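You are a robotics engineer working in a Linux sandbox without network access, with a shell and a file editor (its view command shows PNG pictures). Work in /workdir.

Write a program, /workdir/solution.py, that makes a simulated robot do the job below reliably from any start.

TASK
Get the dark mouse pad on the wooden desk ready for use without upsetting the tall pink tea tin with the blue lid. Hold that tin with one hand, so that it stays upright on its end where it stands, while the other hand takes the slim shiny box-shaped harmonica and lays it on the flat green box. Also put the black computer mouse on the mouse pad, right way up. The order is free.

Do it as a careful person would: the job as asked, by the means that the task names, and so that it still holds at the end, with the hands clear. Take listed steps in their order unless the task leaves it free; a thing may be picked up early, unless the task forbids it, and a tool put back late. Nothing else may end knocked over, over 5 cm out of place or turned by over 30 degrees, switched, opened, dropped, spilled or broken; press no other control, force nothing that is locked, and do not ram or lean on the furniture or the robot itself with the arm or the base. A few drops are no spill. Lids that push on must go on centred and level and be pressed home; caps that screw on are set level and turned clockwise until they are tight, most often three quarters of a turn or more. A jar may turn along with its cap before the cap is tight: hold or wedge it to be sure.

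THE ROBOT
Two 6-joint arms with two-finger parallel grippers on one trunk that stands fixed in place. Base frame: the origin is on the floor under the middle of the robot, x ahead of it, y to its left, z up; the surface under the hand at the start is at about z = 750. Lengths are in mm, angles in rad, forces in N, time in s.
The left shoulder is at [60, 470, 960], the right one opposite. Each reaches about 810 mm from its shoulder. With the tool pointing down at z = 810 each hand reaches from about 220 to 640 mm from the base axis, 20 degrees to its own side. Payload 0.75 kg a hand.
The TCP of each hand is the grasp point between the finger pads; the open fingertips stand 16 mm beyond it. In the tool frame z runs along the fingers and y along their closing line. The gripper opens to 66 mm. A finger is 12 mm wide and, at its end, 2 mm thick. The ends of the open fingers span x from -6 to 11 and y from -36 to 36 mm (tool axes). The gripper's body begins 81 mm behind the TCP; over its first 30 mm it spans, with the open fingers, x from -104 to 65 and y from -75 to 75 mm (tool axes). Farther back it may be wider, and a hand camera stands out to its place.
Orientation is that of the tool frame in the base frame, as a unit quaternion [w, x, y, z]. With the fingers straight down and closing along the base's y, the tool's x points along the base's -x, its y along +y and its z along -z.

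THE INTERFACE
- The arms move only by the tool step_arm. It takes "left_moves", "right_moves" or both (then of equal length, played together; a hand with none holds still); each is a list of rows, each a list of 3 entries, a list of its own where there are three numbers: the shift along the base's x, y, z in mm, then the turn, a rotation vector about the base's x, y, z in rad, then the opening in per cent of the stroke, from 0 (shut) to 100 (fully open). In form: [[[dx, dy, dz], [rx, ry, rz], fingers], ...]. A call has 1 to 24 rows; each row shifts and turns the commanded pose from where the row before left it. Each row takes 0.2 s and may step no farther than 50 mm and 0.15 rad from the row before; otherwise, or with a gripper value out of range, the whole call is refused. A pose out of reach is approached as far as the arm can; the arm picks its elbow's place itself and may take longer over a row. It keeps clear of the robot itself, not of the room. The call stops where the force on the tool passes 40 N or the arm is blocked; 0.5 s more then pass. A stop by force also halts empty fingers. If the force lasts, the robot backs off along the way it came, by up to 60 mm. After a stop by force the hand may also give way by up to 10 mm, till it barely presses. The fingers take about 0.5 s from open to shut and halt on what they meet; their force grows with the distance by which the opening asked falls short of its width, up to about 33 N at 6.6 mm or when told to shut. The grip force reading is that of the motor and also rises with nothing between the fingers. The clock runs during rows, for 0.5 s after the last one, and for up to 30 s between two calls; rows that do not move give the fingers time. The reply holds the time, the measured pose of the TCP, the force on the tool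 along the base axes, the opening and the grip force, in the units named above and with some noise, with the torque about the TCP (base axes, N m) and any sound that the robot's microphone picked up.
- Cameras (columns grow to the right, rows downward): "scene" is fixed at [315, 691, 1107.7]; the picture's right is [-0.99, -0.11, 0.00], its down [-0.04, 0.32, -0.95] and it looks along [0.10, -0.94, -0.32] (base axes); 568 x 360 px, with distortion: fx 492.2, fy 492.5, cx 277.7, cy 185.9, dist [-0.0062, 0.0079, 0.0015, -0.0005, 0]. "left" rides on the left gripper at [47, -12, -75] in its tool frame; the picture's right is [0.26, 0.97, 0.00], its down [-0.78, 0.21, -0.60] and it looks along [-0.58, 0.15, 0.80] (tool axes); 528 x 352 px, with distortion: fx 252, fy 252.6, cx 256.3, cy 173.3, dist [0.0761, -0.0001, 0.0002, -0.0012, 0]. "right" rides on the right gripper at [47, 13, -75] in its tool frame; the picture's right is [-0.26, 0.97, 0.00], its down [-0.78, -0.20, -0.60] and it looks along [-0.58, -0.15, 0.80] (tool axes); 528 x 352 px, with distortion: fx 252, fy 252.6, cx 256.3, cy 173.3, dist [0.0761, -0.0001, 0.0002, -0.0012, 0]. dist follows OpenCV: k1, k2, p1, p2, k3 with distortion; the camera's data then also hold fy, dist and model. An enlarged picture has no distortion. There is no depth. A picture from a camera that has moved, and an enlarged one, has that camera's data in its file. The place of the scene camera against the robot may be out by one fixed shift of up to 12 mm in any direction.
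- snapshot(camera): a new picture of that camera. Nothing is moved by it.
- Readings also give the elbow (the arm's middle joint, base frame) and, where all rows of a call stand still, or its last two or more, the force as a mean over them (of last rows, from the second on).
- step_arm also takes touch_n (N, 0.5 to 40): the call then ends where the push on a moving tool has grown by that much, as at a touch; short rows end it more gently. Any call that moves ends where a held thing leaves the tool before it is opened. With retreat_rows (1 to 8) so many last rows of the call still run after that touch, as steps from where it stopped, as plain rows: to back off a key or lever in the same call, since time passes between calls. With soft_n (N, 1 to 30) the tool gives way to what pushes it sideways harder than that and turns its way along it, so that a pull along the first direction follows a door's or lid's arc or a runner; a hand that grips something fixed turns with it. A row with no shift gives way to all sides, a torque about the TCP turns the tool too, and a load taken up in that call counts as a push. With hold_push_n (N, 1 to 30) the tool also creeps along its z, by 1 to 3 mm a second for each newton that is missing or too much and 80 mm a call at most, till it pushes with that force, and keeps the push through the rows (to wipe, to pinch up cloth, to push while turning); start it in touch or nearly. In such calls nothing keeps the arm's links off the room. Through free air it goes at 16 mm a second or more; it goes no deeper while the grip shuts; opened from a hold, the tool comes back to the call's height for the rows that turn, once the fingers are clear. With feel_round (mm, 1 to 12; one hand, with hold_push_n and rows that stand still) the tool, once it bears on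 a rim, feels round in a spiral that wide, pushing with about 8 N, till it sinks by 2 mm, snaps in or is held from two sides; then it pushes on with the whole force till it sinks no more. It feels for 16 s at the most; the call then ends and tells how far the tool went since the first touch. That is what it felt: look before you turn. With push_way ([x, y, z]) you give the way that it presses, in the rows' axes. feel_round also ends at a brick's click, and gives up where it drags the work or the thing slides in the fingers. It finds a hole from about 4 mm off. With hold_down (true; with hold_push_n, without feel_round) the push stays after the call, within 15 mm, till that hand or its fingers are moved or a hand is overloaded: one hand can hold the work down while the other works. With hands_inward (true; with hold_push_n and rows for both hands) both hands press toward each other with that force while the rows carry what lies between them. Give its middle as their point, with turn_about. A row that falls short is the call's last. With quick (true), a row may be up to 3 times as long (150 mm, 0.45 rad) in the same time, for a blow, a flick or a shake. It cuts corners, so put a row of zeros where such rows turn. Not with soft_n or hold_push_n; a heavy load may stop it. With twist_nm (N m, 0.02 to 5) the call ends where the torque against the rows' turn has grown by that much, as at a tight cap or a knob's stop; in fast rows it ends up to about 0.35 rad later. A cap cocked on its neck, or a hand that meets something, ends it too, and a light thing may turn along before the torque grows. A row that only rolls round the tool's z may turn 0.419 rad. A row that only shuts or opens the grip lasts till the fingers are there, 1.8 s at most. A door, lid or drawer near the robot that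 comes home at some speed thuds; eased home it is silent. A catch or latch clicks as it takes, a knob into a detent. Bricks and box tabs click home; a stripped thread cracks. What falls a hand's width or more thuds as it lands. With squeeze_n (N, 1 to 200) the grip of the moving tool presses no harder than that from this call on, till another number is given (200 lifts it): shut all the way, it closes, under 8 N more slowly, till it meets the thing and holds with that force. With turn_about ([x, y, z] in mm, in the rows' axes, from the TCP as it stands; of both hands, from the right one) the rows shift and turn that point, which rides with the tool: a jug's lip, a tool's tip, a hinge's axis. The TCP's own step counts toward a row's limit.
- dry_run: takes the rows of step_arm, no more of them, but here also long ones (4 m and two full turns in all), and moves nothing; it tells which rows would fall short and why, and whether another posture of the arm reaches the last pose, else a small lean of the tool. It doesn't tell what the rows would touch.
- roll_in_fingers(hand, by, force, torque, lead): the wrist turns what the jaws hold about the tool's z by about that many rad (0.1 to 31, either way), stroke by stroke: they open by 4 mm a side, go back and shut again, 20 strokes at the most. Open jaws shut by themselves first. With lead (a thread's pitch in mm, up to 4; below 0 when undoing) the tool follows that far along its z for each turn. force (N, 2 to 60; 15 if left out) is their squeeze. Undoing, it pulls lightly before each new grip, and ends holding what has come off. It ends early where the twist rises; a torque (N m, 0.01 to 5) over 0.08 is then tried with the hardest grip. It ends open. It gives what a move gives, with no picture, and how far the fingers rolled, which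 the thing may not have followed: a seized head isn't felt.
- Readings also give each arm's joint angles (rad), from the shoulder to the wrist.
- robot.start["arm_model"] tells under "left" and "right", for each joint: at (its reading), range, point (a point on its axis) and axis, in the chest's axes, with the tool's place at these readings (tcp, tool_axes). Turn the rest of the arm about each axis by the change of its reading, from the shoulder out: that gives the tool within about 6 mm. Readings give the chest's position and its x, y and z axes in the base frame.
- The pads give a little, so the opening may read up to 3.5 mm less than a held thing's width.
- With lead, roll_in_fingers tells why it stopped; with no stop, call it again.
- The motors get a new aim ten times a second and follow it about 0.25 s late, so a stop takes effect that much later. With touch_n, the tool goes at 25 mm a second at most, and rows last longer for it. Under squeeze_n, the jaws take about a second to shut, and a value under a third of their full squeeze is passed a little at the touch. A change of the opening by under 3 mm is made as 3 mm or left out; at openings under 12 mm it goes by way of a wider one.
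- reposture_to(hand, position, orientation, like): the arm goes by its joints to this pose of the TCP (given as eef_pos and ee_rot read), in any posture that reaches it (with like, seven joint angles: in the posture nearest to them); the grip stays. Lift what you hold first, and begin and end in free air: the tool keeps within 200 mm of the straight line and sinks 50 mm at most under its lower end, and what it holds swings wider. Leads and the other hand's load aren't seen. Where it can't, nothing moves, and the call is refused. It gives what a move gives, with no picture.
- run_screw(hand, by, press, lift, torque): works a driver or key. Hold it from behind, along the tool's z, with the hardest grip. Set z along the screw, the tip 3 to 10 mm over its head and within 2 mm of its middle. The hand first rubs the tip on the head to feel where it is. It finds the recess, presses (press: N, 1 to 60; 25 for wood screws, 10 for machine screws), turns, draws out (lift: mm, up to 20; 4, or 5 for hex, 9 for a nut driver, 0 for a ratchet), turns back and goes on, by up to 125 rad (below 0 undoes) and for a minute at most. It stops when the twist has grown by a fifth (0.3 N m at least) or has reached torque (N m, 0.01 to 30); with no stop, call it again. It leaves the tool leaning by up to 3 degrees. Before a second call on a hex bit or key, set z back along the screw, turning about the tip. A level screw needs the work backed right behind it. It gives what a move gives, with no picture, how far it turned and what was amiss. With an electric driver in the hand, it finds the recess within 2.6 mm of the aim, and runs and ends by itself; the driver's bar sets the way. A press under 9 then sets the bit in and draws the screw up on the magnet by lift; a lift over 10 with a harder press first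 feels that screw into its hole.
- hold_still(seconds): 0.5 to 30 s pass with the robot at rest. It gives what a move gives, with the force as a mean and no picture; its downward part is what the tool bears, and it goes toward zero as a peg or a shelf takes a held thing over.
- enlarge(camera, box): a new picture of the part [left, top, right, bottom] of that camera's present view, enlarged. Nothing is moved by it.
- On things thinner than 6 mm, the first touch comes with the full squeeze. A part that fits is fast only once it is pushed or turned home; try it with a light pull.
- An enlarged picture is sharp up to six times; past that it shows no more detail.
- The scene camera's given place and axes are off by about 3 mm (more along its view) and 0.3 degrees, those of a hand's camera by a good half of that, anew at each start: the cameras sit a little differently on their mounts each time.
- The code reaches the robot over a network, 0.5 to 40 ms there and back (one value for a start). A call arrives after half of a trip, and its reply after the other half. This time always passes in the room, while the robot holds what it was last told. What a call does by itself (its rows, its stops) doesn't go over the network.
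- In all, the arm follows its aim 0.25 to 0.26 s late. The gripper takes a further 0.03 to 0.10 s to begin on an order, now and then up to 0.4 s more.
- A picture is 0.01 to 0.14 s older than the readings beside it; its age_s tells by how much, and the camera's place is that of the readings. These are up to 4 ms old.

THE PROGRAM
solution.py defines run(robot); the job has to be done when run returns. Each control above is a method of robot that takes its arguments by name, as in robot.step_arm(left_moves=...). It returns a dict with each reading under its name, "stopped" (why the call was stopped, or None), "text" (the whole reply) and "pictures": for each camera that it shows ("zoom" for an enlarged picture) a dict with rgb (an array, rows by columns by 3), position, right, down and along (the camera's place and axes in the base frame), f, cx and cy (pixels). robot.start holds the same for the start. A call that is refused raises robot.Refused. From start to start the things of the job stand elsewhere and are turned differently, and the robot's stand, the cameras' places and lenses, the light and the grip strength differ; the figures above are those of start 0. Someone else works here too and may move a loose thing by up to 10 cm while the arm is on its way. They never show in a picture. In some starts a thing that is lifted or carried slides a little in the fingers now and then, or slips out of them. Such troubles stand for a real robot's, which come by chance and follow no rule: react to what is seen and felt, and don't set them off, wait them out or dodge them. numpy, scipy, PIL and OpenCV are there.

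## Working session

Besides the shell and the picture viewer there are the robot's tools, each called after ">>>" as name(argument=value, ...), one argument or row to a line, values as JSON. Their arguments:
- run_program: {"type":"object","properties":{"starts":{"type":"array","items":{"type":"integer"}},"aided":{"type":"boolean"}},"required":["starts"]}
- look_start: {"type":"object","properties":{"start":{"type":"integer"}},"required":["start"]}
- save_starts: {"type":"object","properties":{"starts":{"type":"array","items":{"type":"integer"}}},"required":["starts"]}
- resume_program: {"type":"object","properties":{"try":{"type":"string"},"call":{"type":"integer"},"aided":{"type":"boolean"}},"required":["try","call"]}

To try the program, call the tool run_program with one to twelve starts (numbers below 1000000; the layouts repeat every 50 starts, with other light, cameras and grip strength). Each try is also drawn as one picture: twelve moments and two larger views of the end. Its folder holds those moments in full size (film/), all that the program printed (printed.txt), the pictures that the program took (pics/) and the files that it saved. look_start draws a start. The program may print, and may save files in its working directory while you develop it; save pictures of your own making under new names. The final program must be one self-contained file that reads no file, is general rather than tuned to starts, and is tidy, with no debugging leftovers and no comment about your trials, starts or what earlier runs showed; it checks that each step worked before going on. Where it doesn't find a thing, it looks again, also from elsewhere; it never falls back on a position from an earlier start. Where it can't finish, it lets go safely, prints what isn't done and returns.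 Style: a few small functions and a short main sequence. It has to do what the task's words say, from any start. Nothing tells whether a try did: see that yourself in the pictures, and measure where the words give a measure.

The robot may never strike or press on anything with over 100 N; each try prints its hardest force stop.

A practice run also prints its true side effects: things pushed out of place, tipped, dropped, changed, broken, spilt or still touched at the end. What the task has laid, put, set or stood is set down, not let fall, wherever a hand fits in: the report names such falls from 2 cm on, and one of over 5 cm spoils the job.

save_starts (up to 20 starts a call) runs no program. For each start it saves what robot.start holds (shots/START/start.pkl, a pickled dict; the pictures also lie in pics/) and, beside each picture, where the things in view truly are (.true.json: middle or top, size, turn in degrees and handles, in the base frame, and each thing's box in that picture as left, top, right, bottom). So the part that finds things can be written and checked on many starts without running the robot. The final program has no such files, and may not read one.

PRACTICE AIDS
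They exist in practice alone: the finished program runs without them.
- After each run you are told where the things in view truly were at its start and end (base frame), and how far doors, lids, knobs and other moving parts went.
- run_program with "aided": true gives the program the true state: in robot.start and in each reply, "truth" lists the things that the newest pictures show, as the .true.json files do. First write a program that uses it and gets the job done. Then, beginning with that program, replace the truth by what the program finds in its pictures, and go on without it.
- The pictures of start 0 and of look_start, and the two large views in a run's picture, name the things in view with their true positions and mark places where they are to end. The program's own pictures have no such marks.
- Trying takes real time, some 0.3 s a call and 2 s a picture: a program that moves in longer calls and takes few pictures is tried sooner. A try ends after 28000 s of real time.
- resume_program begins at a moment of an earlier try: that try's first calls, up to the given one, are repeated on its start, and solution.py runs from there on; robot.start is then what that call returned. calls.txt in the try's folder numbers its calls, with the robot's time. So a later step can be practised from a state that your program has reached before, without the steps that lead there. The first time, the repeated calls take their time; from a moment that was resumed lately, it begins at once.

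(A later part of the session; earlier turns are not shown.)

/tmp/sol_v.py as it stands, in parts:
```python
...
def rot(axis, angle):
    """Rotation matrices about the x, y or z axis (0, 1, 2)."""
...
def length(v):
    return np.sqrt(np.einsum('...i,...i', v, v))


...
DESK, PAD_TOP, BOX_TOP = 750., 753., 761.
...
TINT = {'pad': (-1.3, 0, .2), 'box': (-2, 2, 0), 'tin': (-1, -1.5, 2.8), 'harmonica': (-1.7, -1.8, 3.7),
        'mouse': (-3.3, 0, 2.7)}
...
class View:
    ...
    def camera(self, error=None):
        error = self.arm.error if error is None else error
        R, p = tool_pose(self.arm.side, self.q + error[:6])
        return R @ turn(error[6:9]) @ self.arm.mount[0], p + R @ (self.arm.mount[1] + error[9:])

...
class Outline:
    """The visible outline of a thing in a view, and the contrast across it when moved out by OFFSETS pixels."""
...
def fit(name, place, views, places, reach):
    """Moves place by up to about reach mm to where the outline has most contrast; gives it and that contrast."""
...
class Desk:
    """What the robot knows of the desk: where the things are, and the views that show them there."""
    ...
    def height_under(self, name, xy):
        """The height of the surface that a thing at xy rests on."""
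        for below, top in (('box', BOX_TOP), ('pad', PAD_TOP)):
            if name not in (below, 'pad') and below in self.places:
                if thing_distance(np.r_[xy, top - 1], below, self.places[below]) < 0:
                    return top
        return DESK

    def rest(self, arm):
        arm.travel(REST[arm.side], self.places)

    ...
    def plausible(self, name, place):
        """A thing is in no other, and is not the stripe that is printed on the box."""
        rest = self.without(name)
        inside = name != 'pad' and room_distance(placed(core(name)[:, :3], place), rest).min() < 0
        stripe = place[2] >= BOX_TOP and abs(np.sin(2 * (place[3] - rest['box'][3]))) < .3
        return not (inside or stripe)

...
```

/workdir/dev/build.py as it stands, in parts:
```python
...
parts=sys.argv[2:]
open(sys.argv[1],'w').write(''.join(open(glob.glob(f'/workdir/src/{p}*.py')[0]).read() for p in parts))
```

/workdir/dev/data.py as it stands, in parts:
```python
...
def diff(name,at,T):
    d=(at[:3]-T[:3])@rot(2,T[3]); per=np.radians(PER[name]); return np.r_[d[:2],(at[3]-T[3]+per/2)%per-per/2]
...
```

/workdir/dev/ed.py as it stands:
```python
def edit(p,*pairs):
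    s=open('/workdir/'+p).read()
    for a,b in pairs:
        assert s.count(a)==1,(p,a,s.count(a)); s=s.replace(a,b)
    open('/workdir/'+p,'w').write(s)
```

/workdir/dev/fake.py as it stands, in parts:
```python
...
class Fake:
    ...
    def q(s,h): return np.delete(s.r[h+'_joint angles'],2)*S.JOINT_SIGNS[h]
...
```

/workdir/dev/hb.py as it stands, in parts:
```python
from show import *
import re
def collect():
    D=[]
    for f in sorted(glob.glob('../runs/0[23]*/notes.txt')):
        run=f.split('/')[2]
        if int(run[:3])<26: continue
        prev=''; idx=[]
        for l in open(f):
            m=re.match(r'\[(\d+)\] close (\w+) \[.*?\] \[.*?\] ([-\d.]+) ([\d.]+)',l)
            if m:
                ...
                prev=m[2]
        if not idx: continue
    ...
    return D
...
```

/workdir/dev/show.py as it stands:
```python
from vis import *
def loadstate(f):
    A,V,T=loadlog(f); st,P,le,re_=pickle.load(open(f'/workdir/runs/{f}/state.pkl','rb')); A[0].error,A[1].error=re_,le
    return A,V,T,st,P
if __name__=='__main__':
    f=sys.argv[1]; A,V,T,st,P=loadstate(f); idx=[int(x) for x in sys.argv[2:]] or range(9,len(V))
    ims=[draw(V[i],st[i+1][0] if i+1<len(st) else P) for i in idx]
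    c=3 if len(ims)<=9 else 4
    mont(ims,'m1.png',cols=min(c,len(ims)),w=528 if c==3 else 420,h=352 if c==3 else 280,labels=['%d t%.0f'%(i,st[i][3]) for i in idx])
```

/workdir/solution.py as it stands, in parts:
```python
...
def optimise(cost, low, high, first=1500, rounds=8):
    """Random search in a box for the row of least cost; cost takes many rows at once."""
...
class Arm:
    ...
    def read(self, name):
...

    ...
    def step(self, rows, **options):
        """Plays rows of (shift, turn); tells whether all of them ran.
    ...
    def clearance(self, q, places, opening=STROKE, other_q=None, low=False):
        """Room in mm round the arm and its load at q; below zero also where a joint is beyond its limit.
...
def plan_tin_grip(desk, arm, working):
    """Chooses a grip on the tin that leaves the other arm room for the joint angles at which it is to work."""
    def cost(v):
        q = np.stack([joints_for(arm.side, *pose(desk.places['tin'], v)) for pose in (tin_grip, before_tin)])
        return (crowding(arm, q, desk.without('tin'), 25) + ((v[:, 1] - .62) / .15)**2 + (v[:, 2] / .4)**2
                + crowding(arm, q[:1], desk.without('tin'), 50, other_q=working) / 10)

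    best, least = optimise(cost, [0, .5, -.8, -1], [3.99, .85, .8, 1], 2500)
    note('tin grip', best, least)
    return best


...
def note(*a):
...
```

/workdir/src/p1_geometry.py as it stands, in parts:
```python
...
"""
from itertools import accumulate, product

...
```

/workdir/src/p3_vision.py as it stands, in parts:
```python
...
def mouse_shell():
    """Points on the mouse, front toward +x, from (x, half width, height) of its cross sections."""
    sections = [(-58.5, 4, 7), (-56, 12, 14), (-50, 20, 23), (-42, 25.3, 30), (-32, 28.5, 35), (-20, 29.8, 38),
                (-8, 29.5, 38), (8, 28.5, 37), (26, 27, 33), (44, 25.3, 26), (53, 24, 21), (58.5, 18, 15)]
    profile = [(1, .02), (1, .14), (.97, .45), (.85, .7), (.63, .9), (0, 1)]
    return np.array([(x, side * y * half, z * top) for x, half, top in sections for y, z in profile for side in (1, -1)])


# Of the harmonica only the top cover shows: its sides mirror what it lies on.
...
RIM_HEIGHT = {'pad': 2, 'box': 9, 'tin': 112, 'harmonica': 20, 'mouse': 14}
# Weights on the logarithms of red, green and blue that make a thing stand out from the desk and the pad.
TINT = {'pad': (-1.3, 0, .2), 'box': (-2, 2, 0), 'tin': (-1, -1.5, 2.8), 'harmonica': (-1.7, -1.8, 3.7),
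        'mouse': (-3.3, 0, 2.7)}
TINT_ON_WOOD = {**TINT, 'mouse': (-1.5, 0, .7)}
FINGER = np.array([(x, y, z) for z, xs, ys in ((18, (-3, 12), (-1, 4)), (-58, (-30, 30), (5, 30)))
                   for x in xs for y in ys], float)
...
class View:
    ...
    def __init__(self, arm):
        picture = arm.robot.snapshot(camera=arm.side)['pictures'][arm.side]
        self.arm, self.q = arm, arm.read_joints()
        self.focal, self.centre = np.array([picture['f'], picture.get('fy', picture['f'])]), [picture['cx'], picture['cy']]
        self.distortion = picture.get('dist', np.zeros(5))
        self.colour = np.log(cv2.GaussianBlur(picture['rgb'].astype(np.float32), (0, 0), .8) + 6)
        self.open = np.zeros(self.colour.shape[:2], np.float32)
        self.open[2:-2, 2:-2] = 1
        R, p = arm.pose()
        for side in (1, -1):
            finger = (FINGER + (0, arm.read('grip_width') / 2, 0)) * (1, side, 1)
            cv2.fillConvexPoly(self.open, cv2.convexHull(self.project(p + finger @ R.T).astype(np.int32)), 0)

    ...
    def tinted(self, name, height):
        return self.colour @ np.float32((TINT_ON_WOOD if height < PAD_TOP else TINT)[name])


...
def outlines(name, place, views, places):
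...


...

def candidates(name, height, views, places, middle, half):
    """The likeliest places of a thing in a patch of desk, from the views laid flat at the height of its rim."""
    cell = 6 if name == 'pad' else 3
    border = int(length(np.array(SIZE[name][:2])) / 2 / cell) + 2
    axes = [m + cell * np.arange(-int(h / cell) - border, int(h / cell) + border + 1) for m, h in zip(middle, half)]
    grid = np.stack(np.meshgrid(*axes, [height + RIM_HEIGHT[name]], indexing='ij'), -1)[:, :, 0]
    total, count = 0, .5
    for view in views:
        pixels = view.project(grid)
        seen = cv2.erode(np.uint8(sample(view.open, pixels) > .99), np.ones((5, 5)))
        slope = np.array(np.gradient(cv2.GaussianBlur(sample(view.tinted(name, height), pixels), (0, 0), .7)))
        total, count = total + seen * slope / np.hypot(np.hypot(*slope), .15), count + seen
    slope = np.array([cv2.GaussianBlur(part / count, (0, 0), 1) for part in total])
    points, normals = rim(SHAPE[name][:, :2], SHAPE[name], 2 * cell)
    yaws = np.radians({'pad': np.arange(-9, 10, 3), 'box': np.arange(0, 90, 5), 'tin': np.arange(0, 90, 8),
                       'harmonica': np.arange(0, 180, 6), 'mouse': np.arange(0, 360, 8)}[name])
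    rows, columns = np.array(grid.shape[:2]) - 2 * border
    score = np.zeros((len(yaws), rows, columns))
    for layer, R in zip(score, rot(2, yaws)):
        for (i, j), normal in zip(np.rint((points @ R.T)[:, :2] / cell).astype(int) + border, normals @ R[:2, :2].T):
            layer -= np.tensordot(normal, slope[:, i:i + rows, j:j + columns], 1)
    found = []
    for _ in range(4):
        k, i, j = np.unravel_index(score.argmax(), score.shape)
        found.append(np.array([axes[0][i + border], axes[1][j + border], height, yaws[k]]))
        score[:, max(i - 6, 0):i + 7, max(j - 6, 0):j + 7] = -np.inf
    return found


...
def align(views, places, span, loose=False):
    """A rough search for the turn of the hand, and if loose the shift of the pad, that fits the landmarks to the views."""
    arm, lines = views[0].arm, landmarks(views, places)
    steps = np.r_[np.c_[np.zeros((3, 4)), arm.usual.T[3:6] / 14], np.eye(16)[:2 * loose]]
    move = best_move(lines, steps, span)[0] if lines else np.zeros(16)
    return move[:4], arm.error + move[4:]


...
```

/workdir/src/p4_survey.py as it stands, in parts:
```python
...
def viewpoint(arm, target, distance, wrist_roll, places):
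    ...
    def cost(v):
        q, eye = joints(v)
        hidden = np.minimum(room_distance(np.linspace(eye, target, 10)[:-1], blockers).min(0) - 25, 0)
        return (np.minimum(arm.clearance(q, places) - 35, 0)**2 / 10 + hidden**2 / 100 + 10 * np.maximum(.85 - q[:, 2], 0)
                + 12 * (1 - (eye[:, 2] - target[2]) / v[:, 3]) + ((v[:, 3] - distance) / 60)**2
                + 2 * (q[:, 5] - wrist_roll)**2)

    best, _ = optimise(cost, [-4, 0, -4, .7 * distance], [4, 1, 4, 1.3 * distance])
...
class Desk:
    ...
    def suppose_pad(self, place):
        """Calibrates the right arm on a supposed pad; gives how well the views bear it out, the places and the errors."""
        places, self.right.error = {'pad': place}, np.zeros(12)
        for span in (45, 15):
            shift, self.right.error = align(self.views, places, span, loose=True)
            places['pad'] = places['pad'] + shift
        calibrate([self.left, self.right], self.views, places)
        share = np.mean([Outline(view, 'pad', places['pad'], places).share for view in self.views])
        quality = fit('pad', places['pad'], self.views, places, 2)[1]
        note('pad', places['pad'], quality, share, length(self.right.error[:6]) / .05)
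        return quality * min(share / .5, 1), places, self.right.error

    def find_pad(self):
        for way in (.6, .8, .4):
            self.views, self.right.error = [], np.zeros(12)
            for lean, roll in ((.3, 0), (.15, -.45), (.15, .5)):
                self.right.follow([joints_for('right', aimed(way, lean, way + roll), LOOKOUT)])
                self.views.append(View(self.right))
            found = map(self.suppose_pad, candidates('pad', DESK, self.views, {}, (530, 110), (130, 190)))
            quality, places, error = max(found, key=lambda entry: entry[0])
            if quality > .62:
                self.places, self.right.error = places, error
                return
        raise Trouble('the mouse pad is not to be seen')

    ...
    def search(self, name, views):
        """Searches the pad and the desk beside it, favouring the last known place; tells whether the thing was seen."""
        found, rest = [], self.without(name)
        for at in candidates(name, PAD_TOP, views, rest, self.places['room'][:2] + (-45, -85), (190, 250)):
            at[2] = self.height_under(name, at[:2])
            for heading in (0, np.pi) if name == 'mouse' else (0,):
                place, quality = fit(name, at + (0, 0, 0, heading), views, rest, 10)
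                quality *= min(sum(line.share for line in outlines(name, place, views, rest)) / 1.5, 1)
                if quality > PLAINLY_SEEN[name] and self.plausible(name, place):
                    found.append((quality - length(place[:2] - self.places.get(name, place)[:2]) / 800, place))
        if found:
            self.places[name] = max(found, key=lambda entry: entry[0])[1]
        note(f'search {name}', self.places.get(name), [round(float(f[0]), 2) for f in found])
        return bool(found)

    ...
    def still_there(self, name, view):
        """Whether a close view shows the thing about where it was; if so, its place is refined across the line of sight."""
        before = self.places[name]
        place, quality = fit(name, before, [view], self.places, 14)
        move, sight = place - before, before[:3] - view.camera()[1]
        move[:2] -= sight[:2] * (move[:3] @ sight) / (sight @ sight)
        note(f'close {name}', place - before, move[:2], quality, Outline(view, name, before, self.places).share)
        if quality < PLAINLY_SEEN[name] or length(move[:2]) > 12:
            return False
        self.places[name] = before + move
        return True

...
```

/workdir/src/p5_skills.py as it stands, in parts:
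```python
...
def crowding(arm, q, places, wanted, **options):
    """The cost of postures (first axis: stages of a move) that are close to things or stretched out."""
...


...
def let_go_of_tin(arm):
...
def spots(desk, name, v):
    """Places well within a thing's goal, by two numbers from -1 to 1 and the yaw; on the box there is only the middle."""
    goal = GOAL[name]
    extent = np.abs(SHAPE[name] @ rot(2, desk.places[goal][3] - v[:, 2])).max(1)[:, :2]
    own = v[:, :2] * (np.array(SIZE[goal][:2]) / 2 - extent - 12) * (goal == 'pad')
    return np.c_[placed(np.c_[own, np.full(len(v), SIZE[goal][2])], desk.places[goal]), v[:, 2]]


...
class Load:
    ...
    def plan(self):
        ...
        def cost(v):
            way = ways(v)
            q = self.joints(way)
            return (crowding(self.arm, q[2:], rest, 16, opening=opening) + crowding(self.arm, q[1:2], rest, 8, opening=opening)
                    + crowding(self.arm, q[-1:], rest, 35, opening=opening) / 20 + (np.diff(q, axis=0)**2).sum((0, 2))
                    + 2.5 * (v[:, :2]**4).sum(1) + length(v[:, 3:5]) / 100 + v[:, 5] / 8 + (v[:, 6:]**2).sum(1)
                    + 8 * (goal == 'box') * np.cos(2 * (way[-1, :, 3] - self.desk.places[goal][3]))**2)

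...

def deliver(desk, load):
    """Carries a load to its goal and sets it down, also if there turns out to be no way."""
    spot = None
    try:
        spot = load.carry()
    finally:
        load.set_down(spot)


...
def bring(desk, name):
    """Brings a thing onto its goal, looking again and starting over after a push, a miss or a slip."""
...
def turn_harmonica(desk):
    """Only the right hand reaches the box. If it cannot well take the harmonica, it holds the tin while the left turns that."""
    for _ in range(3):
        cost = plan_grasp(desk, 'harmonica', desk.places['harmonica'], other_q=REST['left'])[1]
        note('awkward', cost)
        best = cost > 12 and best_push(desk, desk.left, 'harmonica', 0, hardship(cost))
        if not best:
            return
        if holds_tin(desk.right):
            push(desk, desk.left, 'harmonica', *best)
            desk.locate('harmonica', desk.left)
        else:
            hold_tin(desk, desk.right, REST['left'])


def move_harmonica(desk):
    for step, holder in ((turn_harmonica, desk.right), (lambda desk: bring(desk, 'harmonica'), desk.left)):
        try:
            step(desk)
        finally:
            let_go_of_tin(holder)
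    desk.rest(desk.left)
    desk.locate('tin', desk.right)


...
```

View /workdir/m1.png

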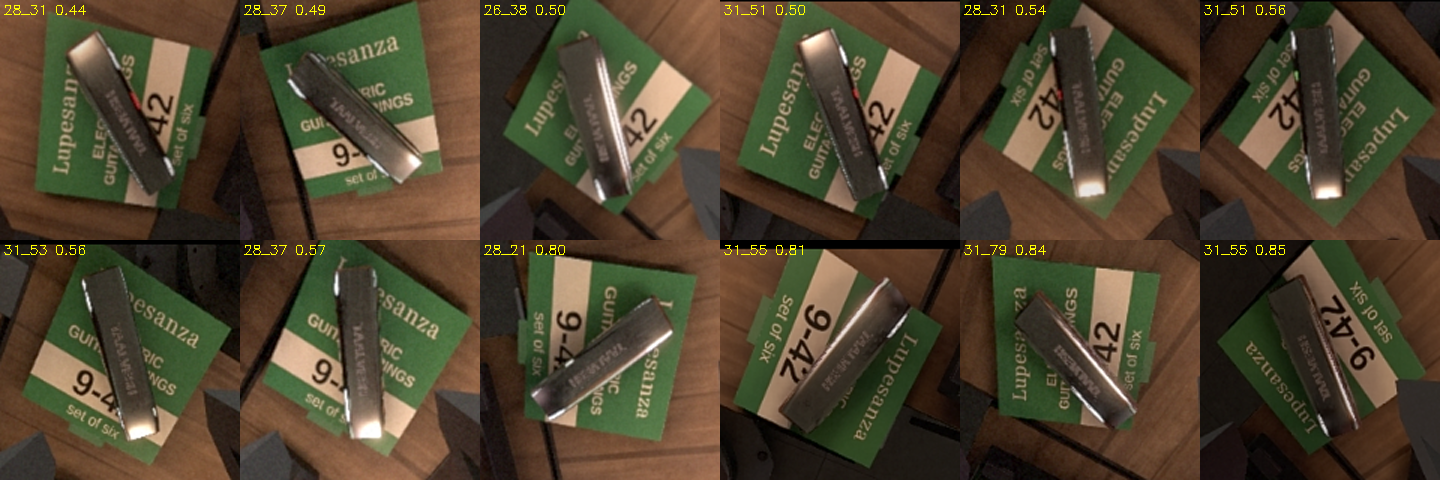

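```bash
cd /workdir/dev; export OMP_NUM_THREADS=1 OPENBLAS_NUM_THREADS=1; cat > hb2.py <<'E'
from hb import *
D=collect(); NEG=[]
for run in sorted({d[0] for d in D}):
    A,V,T,st,P=loadstate(run); pl=dict(st[-1][0]); k=[i for i in range(len(st)) if 'harmonica' in st[i][0]][0]; pl=dict(st[k][0])
    at=pl['box']+(0,0,11,.785); c=[v for v in V[:k] if Outline(v,'harmonica',at,pl).share>.95]
    if c: NEG.append((min(c,key=lambda v:length(v.camera()[1]-at[:3])),at,pl))
print(len(D),len(NEG))
def ev(w):
    S.TINT['harmonica']=w
    r=[fit('harmonica',pl['harmonica'],[v],pl,14) for *_,v,pl in D]; p=np.array([x[1] for x in r]); mv=[length(x[0][:2]-d[4]['harmonica'][:2]) for x,d in zip(r,D)]
    n=np.array([fit('harmonica',at,[v],pl,14)[1] for v,at,pl in NEG])
    return '%s pos min %.2f 10%% %.2f med %.2f | neg max %.2f med %.2f | move max %.0f'%(w,p.min(),np.percentile(p,10),np.median(p),n.max(),np.median(n),max(mv))
import multiprocessing as mp
with mp.Pool(2) as pool:
    for o in pool.imap(ev,eval(sys.argv[1])): print(o,flush=True)
E
python hb2.py "[(-1.7,-1.8,3.7),(0,-3,3),(0,-3,2),(0,-4,3),(1,-3,1),(1,-4,2),(1,-4,2.5),(.5,-3,2),(.5,-5,4),(-.5,-4,4),(0,-2,1),(1,-6,4),(1.5,-4,1.5),(0,-6,5)]"
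```

```text
51 28
(-1.7, -1.8, 3.7) pos min 0.44 10% 0.55 med 0.66 | neg max 0.29 med 0.17 | move max 16
(0, -3, 3) pos min 0.55 10% 0.63 med 0.71 | neg max 0.23 med 0.15 | move max 13
(0, -3, 2) pos min 0.38 10% 0.53 med 0.59 | neg max 0.15 med 0.05 | move max 17
(0, -4, 3) pos min 0.46 10% 0.61 med 0.71 | neg max 0.19 med 0.08 | move max 16
(1, -3, 1) pos min 0.35 10% 0.48 med 0.60 | neg max 0.17 med 0.07 | move max 16
(1, -4, 2) pos min 0.38 10% 0.59 med 0.65 | neg max 0.19 med 0.10 | move max 17
(1, -4, 2.5) pos min 0.42 10% 0.60 med 0.69 | neg max 0.19 med 0.11 | move max 16
(0.5, -3, 2) pos min 0.39 10% 0.52 med 0.62 | neg max 0.16 med 0.09 | move max 15
(0.5, -5, 4) pos min 0.49 10% 0.73 med 0.80 | neg max 0.23 med 0.16 | move max 15
(-0.5, -4, 4) pos min 0.52 10% 0.75 med 0.80 | neg max 0.22 med 0.14 | move max 14
(0, -2, 1) pos min 0.32 10% 0.37 med 0.51 | neg max 0.12 med 0.06 | move max 17
(1, -6, 4) pos min 0.57 10% 0.70 med 0.80 | neg max 0.22 med 0.13 | move max 16
(1.5, -4, 1.5) pos min 0.37 10% 0.56 med 0.65 | neg max 0.20 med 0.12 | move max 16
(0, -6, 5) pos min 0.56 10% 0.75 med 0.86 | neg max 0.23 med 0.11 | move max 16
```

```bash
cd /workdir/dev; export OMP_NUM_THREADS=1 OPENBLAS_NUM_THREADS=1; python - <<'E'
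from ed import edit
edit('src/p3_vision.py',('''# Weights on the logarithms of red, green and blue that make a thing stand out from the desk and the pad.
''','''# Weights on the logarithms of red, green and blue that make a thing stand out; some differ by what it lies on.
'''),('''TINT_ON_WOOD = {**TINT, 'mouse': (-1.5, 0, .7)}
''','''TINT_ON = {('mouse', DESK): (-1.5, 0, .7), ('harmonica', BOX_TOP): (0, -6, 5)}
'''),('''np.float32((TINT_ON_WOOD if height < PAD_TOP else TINT)[name])''','''np.float32(TINT_ON.get((name, height), TINT[name]))'''))
E
cat > sv.py <<'E'
"""survey's search on logged views: all candidates"""
from show import *
import multiprocessing as mp
def one(f):
    A,V,T,st,P=loadstate(f); k=[i for i in range(len(st)) if 'harmonica' in st[i][0]]
    if not k: return f
    k=k[0]; d=Desk.__new__(Desk); d.places=dict(st[k][0]); views=V[:k]; name='harmonica'; true=d.places.pop(name); rest=d.places; L=[]
    c=candidates(name,PAD_TOP,views,rest,d.places['room'][:2]+(-45,-85),(190,250))
    c+=[np.r_[rest['box'][:2]+rot(2,rest['box'][3]+a)[:2,1]*24,0,rest['box'][3]+a+b] for a in np.arange(4)*np.pi/2 for b in (-.25,.25)]
    for j,at in enumerate(c):
        at[2]=d.height_under(name,at[:2]); p,q=fit(name,at,views,rest,10); q*=min(sum(l.share for l in outlines(name,p,views,rest))/1.5,1)
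        if q>.4 and d.plausible(name,p): L.append('%s%s%.2f'%('forced '*(j>3),'*' if length(p[:2]-true[:2])<30 else 'box' if p[2]>760 else 'other',q))
    return f+' '+' '.join(L)
if __name__=='__main__':
    fs=[f.split('/')[-2] for f in sorted(glob.glob('/workdir/runs/0[23]*/state.pkl')) if int(f.split('/')[-2][:3])>=int(sys.argv[1])]
    with mp.Pool(2) as pool:
        for o in pool.imap(one,fs): print(o,flush=True)
E
python sv.py 27
```

```text
027_start10 *0.77 *0.62 *0.44
027_start14 *0.70 *0.49 *0.53 other0.42
027_start15 *0.82 *0.64
027_start16 *0.61 *0.47
027_start19 *0.78 *0.45 other0.47
027_start35 *0.65 *0.46 *0.49
028_start21 *0.76 *0.55 *0.44
028_start22 *0.73 *0.48 *0.54
028_start26 *0.79 other0.44 *0.65
028_start31 *0.75
028_start32 *0.75 *0.61 *0.53
028_start33 *0.79 *0.55 other0.44
028_start37 *0.73 *0.54
029_start27 *0.76 *0.62 *0.61
029_start29 *0.84 *0.58 *0.65
030_start27 *0.73 *0.63 *0.57
030_start29 *0.81 other0.49 *0.67
031_start50 *0.81 *0.70 *0.55
031_start51 *0.78 *0.50 *0.48
031_start53 *0.77 *0.65 *0.60
031_start55 *0.75 *0.45 *0.54
031_start57 *0.79 *0.66 *0.68
031_start62 *0.77 *0.57 *0.61
031_start70 *0.79 *0.65 *0.58
031_start79 *0.81 *0.56 *0.62
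```

```bash
cd /workdir; cat > dev/final.py <<'E'
import glob,re
s=''.join(open(glob.glob(f'/workdir/src/{p}*.py')[0]).read() for p in('p1','p2','p3','p4','p5'))
s=''.join(l for l in s.splitlines(True) if not l.strip().startswith('note('))
a='''    best, least = optimise(cost, [0, .5, -.8, -1], [3.99, .85, .8, 1], 2500)
    return best
'''
assert a in s; s=s.replace(a,'''    return optimise(cost, [0, .5, -.8, -1], [3.99, .85, .8, 1], 2500)[0]
''')
assert 'note(' not in s
open('/workdir/solution.py','w').write(s); compile(s,'s','exec')
print(len(s.splitlines()),'lines; long:',[(i+1,len(l)) for i,l in enumerate(s.splitlines()) if len(l)>120])
E
python dev/final.py; python -m pyflakes solution.py; cp -r src old/src_031; grep -n "#" solution.py | cut -c1-170
```

```text
1176 lines; long: [(142, 129), (358, 121), (384, 123), (526, 123), (579, 122), (619, 122), (693, 124), (815, 122), (1052, 127), (1120, 128)]
20:# ---------------------------------------------------------------- geometry
67:# ---------------------------------------------------------------- the robot's build
136:# ---------------------------------------------------------------- the desk and its things
142:# The furniture, in the frame of the room (where the mouse pad was first seen): blocks (two corners) and rods (two ends, radius).
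143:BLOCKS = np.array([[(-177, -620, 0), (245, -343, 398)],      # computer case
144:                   [(170, -110, 125), (230, 455, 465)],      # monitor
145:                   [(125, -30, 455), (230, 390, 515)],       # its lamp
146:                   [(200, -110, 0), (400, 455, 150)],        # what stands under it
147:                   [(101, -310, 0), (245, -166, 5)],         # coaster
148:                   [(-50, 160, 0), (105, 490, 40)]], float)  # keyboard
149:RODS = [((222, -253, 0), (222, -253, 240), 42),              # bottle
150:        ((-204, 208, 250), (-222, 191, 170), 42),            # microphone
151:        ((-222, 191, 170), (-235, 183, 105), 26),            # its plug
152:        ((-187, 229, 155), (-146, 274, 155), 28),            # its boom
190:# ---------------------------------------------------------------- moving an arm
207:    SLACK = .021  # the shoulder's friction gives way only once the command leads it by this angle
211:        self.error = np.zeros(12)  # joint offsets, then turn and shift of the camera on its mount
344:# ---------------------------------------------------------------- finding things in pictures
361:# Of the harmonica only the top cover shows: its sides mirror what it lies on.
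365:# Weights on the logarithms of red, green and blue that make a thing stand out; some differ by what it lies on.
559:# ---------------------------------------------------------------- looking
587:LOOKOUT = np.array([255., -75, 1110])  # over the robot's own trunk
589:# Views of the pad, by point looked at (pad's frame), distance and roll of the wrist.
711:# ---------------------------------------------------------------- holding the tin
777:                tin[:3] += 3 * rot(2, tin[3] + np.pi / 2 * np.floor(v[0]))[:, 0]  # it gives way to the squeeze
793:# ---------------------------------------------------------------- picking up
797:# The range of a grasp (the camera's side, pitch, roll, skew, place along the thing), and its usual spread.
798:# The mouse is widest at its base, and is taken there, level, just behind its side buttons.
849:# Where along a thing it may be pushed: at its ends to turn it, at its middle to shift it.
850:# On the mouse these points are clear of the side buttons.
991:        for opening in (44, 36) if abs(v[2]) > .15 else ():  # a rolled hand has to sink as it shuts
1012:# ---------------------------------------------------------------- carrying and setting down
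1117:# ---------------------------------------------------------------- the job
python3.13: No module named pyflakes
```

```bash
cd /workdir/dev; export OMP_NUM_THREADS=1 OPENBLAS_NUM_THREADS=1; python - <<'E'
from ed import edit
edit('src/p1_geometry.py',('''# The furniture, in the frame of the room (where the mouse pad was first seen): blocks (two corners) and rods (two ends, radius).
''','''# The furniture to keep clear of, as blocks (two corners) and rods (two ends, radius), in the frame of the room,
# which is where the survey finds the mouse pad.
'''),('from itertools import','from contextlib import suppress\nfrom itertools import'))
edit('src/p3_vision.py',('''    return np.array([(x, side * y * half, z * top) for x, half, top in sections for y, z in profile for side in (1, -1)])
''','''    return np.array([(x, side * y * half, z * top)
                     for x, half, top in sections for y, z in profile for side in (1, -1)])
'''),('''        self.focal, self.centre = np.array([picture['f'], picture.get('fy', picture['f'])]), [picture['cx'], picture['cy']]
        self.distortion = picture.get('dist', np.zeros(5))
''','''        self.focal = np.array([picture['f'], picture.get('fy', picture['f'])])
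        self.centre, self.distortion = [picture['cx'], picture['cy']], picture.get('dist', np.zeros(5))
'''),('''"""A rough search for the turn of the hand, and if loose the shift of the pad, that fits the landmarks to the views."""''','''"""Roughly fits the landmarks to the views by a turn of the hand and, if loose, a shift of the pad."""'''))
edit('src/p4_survey.py',('''        return (np.minimum(arm.clearance(q, places) - 35, 0)**2 / 10 + hidden**2 / 100 + 10 * np.maximum(.85 - q[:, 2], 0)
                + 12 * (1 - (eye[:, 2] - target[2]) / v[:, 3]) + ((v[:, 3] - distance) / 60)**2
                + 2 * (q[:, 5] - wrist_roll)**2)
''','''        return (np.minimum(arm.clearance(q, places) - 35, 0)**2 / 10 + 10 * np.maximum(.85 - q[:, 2], 0)
                + hidden**2 / 100 + 12 * (1 - (eye[:, 2] - target[2]) / v[:, 3])
                + ((v[:, 3] - distance) / 60)**2 + 2 * (q[:, 5] - wrist_roll)**2)
'''),('''"""Calibrates the right arm on a supposed pad; gives how well the views bear it out, the places and the errors."""''','''"""Calibrates the right arm on a supposed pad; gives how well the views agree, the places and the errors."""'''),
('''"""Whether a close view shows the thing about where it was; if so, its place is refined across the line of sight."""''','''"""Whether a close view shows the thing about where it was; if so, refines that across the line of sight."""'''))
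edit('src/p5_skills.py',('''"""Places well within a thing's goal, by two numbers from -1 to 1 and the yaw; on the box there is only the middle."""''','''"""Places well within a thing's goal, by two numbers from -1 to 1 and the yaw; the box has only its middle."""'''),
('''            return (crowding(self.arm, q[2:], rest, 16, opening=opening) + crowding(self.arm, q[1:2], rest, 8, opening=opening)
                    + crowding(self.arm, q[-1:], rest, 35, opening=opening) / 20 + (np.diff(q, axis=0)**2).sum((0, 2))
''','''            return (crowding(self.arm, q[1:2], rest, 8, opening=opening)
                    + crowding(self.arm, q[2:], rest, 16, opening=opening)
                    + crowding(self.arm, q[-1:], rest, 35, opening=opening) / 20 + (np.diff(q, axis=0)**2).sum((0, 2))
'''),('''    """Only the right hand reaches the box. If it cannot well take the harmonica, it holds the tin while the left turns that."""
''','''    """Only the right hand reaches the box; if the harmonica lies badly for it, the left hand turns that first."""
'''),('''    for step, holder in ((turn_harmonica, desk.right), (lambda desk: bring(desk, 'harmonica'), desk.left)):
        try:
            step(desk)
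        finally:
            let_go_of_tin(holder)
''','''    """Lays the harmonica on the box; whichever hand works on it, the other holds the tin."""
    try:
        with suppress(Trouble):
            turn_harmonica(desk)
        let_go_of_tin(desk.right)
        bring(desk, 'harmonica')
    finally:
        for arm in (desk.right, desk.left):
            let_go_of_tin(arm)
'''))
E
cd ..; python dev/build.py solution.py p1 p2 p3 p4 p5 x0; cd dev; python fake.py 4 6; cd ..; python dev/final.py; python - <<'E'
import ast,re
s=open('/workdir/solution.py').read(); t=ast.parse(s)
names=[n.name for n in ast.walk(t) if isinstance(n,(ast.FunctionDef,ast.ClassDef))]+[x.id for n in t.body if isinstance(n,ast.Assign) for tg in n.targets for x in ast.walk(tg) if isinstance(x,ast.Name)]
print('unused:',[n for n in names if len(re.findall(r'\b'+n+r'\b',s))<2])
for f in ast.walk(t):
    if isinstance(f,ast.FunctionDef):
        st={n.id for n in ast.walk(f) if isinstance(n,ast.Name) and isinstance(n.ctx,ast.Store)}|{a.arg for a in f.args.args}; ld={n.id for n in ast.walk(f) if isinstance(n,ast.Name) and isinstance(n.ctx,ast.Load)}
        if st-ld-{'_','self'}: print(f.name,st-ld)
E
```

```text
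 4  29s rows 900 views 21 [7, 84, 52] | ti 0.0 gr 0.7 ca 0.3 gr 0.9 ca 1.3 | har 2 mouse [-27. -80.] 
 6  28s rows 940 views 21 [10, 71, 26] | ti 6.2 gr 0.1 ca 0.8 gr 1.7 ca 1.1 | har 6 mouse [-27. -77.] 
1184 lines; long: []
unused: []
candidates {'_', 'layer', 'places'}
deliver {'desk'}
```

```bash
cd /workdir/dev; export OMP_NUM_THREADS=1 OPENBLAS_NUM_THREADS=1; python - <<'E'
from ed import edit
edit('src/p3_vision.py',('def candidates(name, height, views, places, middle, half):','def candidates(name, height, views, middle, half):'))
edit('src/p4_survey.py',("candidates('pad', DESK, self.views, {}, (530","candidates('pad', DESK, self.views, (530"),("candidates(name, PAD_TOP, views, rest, self","candidates(name, PAD_TOP, views, self"))
edit('src/p5_skills.py',('def deliver(desk, load):','def deliver(load):'),('deliver(desk, load)\n','deliver(load)\n'))
E
sed -i 's/candidates(name,PAD_TOP,views,rest,/candidates(name,PAD_TOP,views,/' rs.py sv.py
cd ..; python dev/build.py solution.py p1 p2 p3 p4 p5 x0; cd dev; python fake.py 4 6; cd ..; python dev/final.py; python -c "import solution"; md5sum solution.py; cp solution.py old/final_a.py; tail -75 solution.py
```

```text
 4  30s rows 900 views 21 [7, 84, 52] | ti 0.0 gr 0.7 ca 0.3 gr 0.9 ca 1.3 | har 2 mouse [-27. -80.] 
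 6  29s rows 940 views 21 [10, 71, 26] | ti 6.2 gr 0.1 ca 0.8 gr 1.7 ca 1.1 | har 6 mouse [-27. -77.] 
1184 lines; long: []
a554cdb2be844e5fa5ba5c74cec5607c  solution.py
            hold_tin(desk, desk.left, joints_for('right', *grasp_pose(name, desk.places[name], v, 20)))
        load = pick(desk, name)
        if load:
            deliver(load)
            desk.locate(GOAL[name], desk.right)
        desk.locate(name, desk.right)
        if lies_on_goal(desk, name):
            return
    raise Trouble(f'the {name} could not be brought onto the {GOAL[name]}')


# ---------------------------------------------------------------- the job

def turn_harmonica(desk):
    """Only the right hand reaches the box; if the harmonica lies badly for it, the left hand turns that first."""
    for _ in range(3):
        cost = plan_grasp(desk, 'harmonica', desk.places['harmonica'], other_q=REST['left'])[1]
        best = cost > 12 and best_push(desk, desk.left, 'harmonica', 0, hardship(cost))
        if not best:
            return
        if holds_tin(desk.right):
            push(desk, desk.left, 'harmonica', *best)
            desk.locate('harmonica', desk.left)
        else:
            hold_tin(desk, desk.right, REST['left'])


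def move_harmonica(desk):
    """Lays the harmonica on the box; whichever hand works on it, the other holds the tin."""
    try:
        with suppress(Trouble):
            turn_harmonica(desk)
        let_go_of_tin(desk.right)
        bring(desk, 'harmonica')
    finally:
        for arm in (desk.right, desk.left):
            let_go_of_tin(arm)
    desk.rest(desk.left)
    desk.locate('tin', desk.right)


def move_mouse(desk):
    desk.rest(desk.left)
    bring(desk, 'mouse')


def check_harmonica(desk):
    """Looks whether the harmonica has stayed on the box, and puts it back if not."""
    for name in ('box', 'harmonica'):
        desk.locate(name, desk.right)
    if not lies_on_goal(desk, 'harmonica'):
        move_harmonica(desk)


def withdraw(desk):
    for arm in (desk.right, desk.left):
        desk.rest(arm)


def attempt(step, desk):
    """Runs a step; tells whether it worked, and prints why not."""
    try:
        step(desk)
        return True
    except (Trouble, desk.right.robot.Refused) as trouble:
        print(f"Not done: {step.__name__.replace('_', ' ')}, because {trouble}")
        return False


def run(robot):
    desk = Desk(robot)
    if attempt(Desk.survey, desk):
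        if all([attempt(move_harmonica, desk), attempt(move_mouse, desk)]):
            attempt(check_harmonica, desk)
        attempt(withdraw, desk)
```

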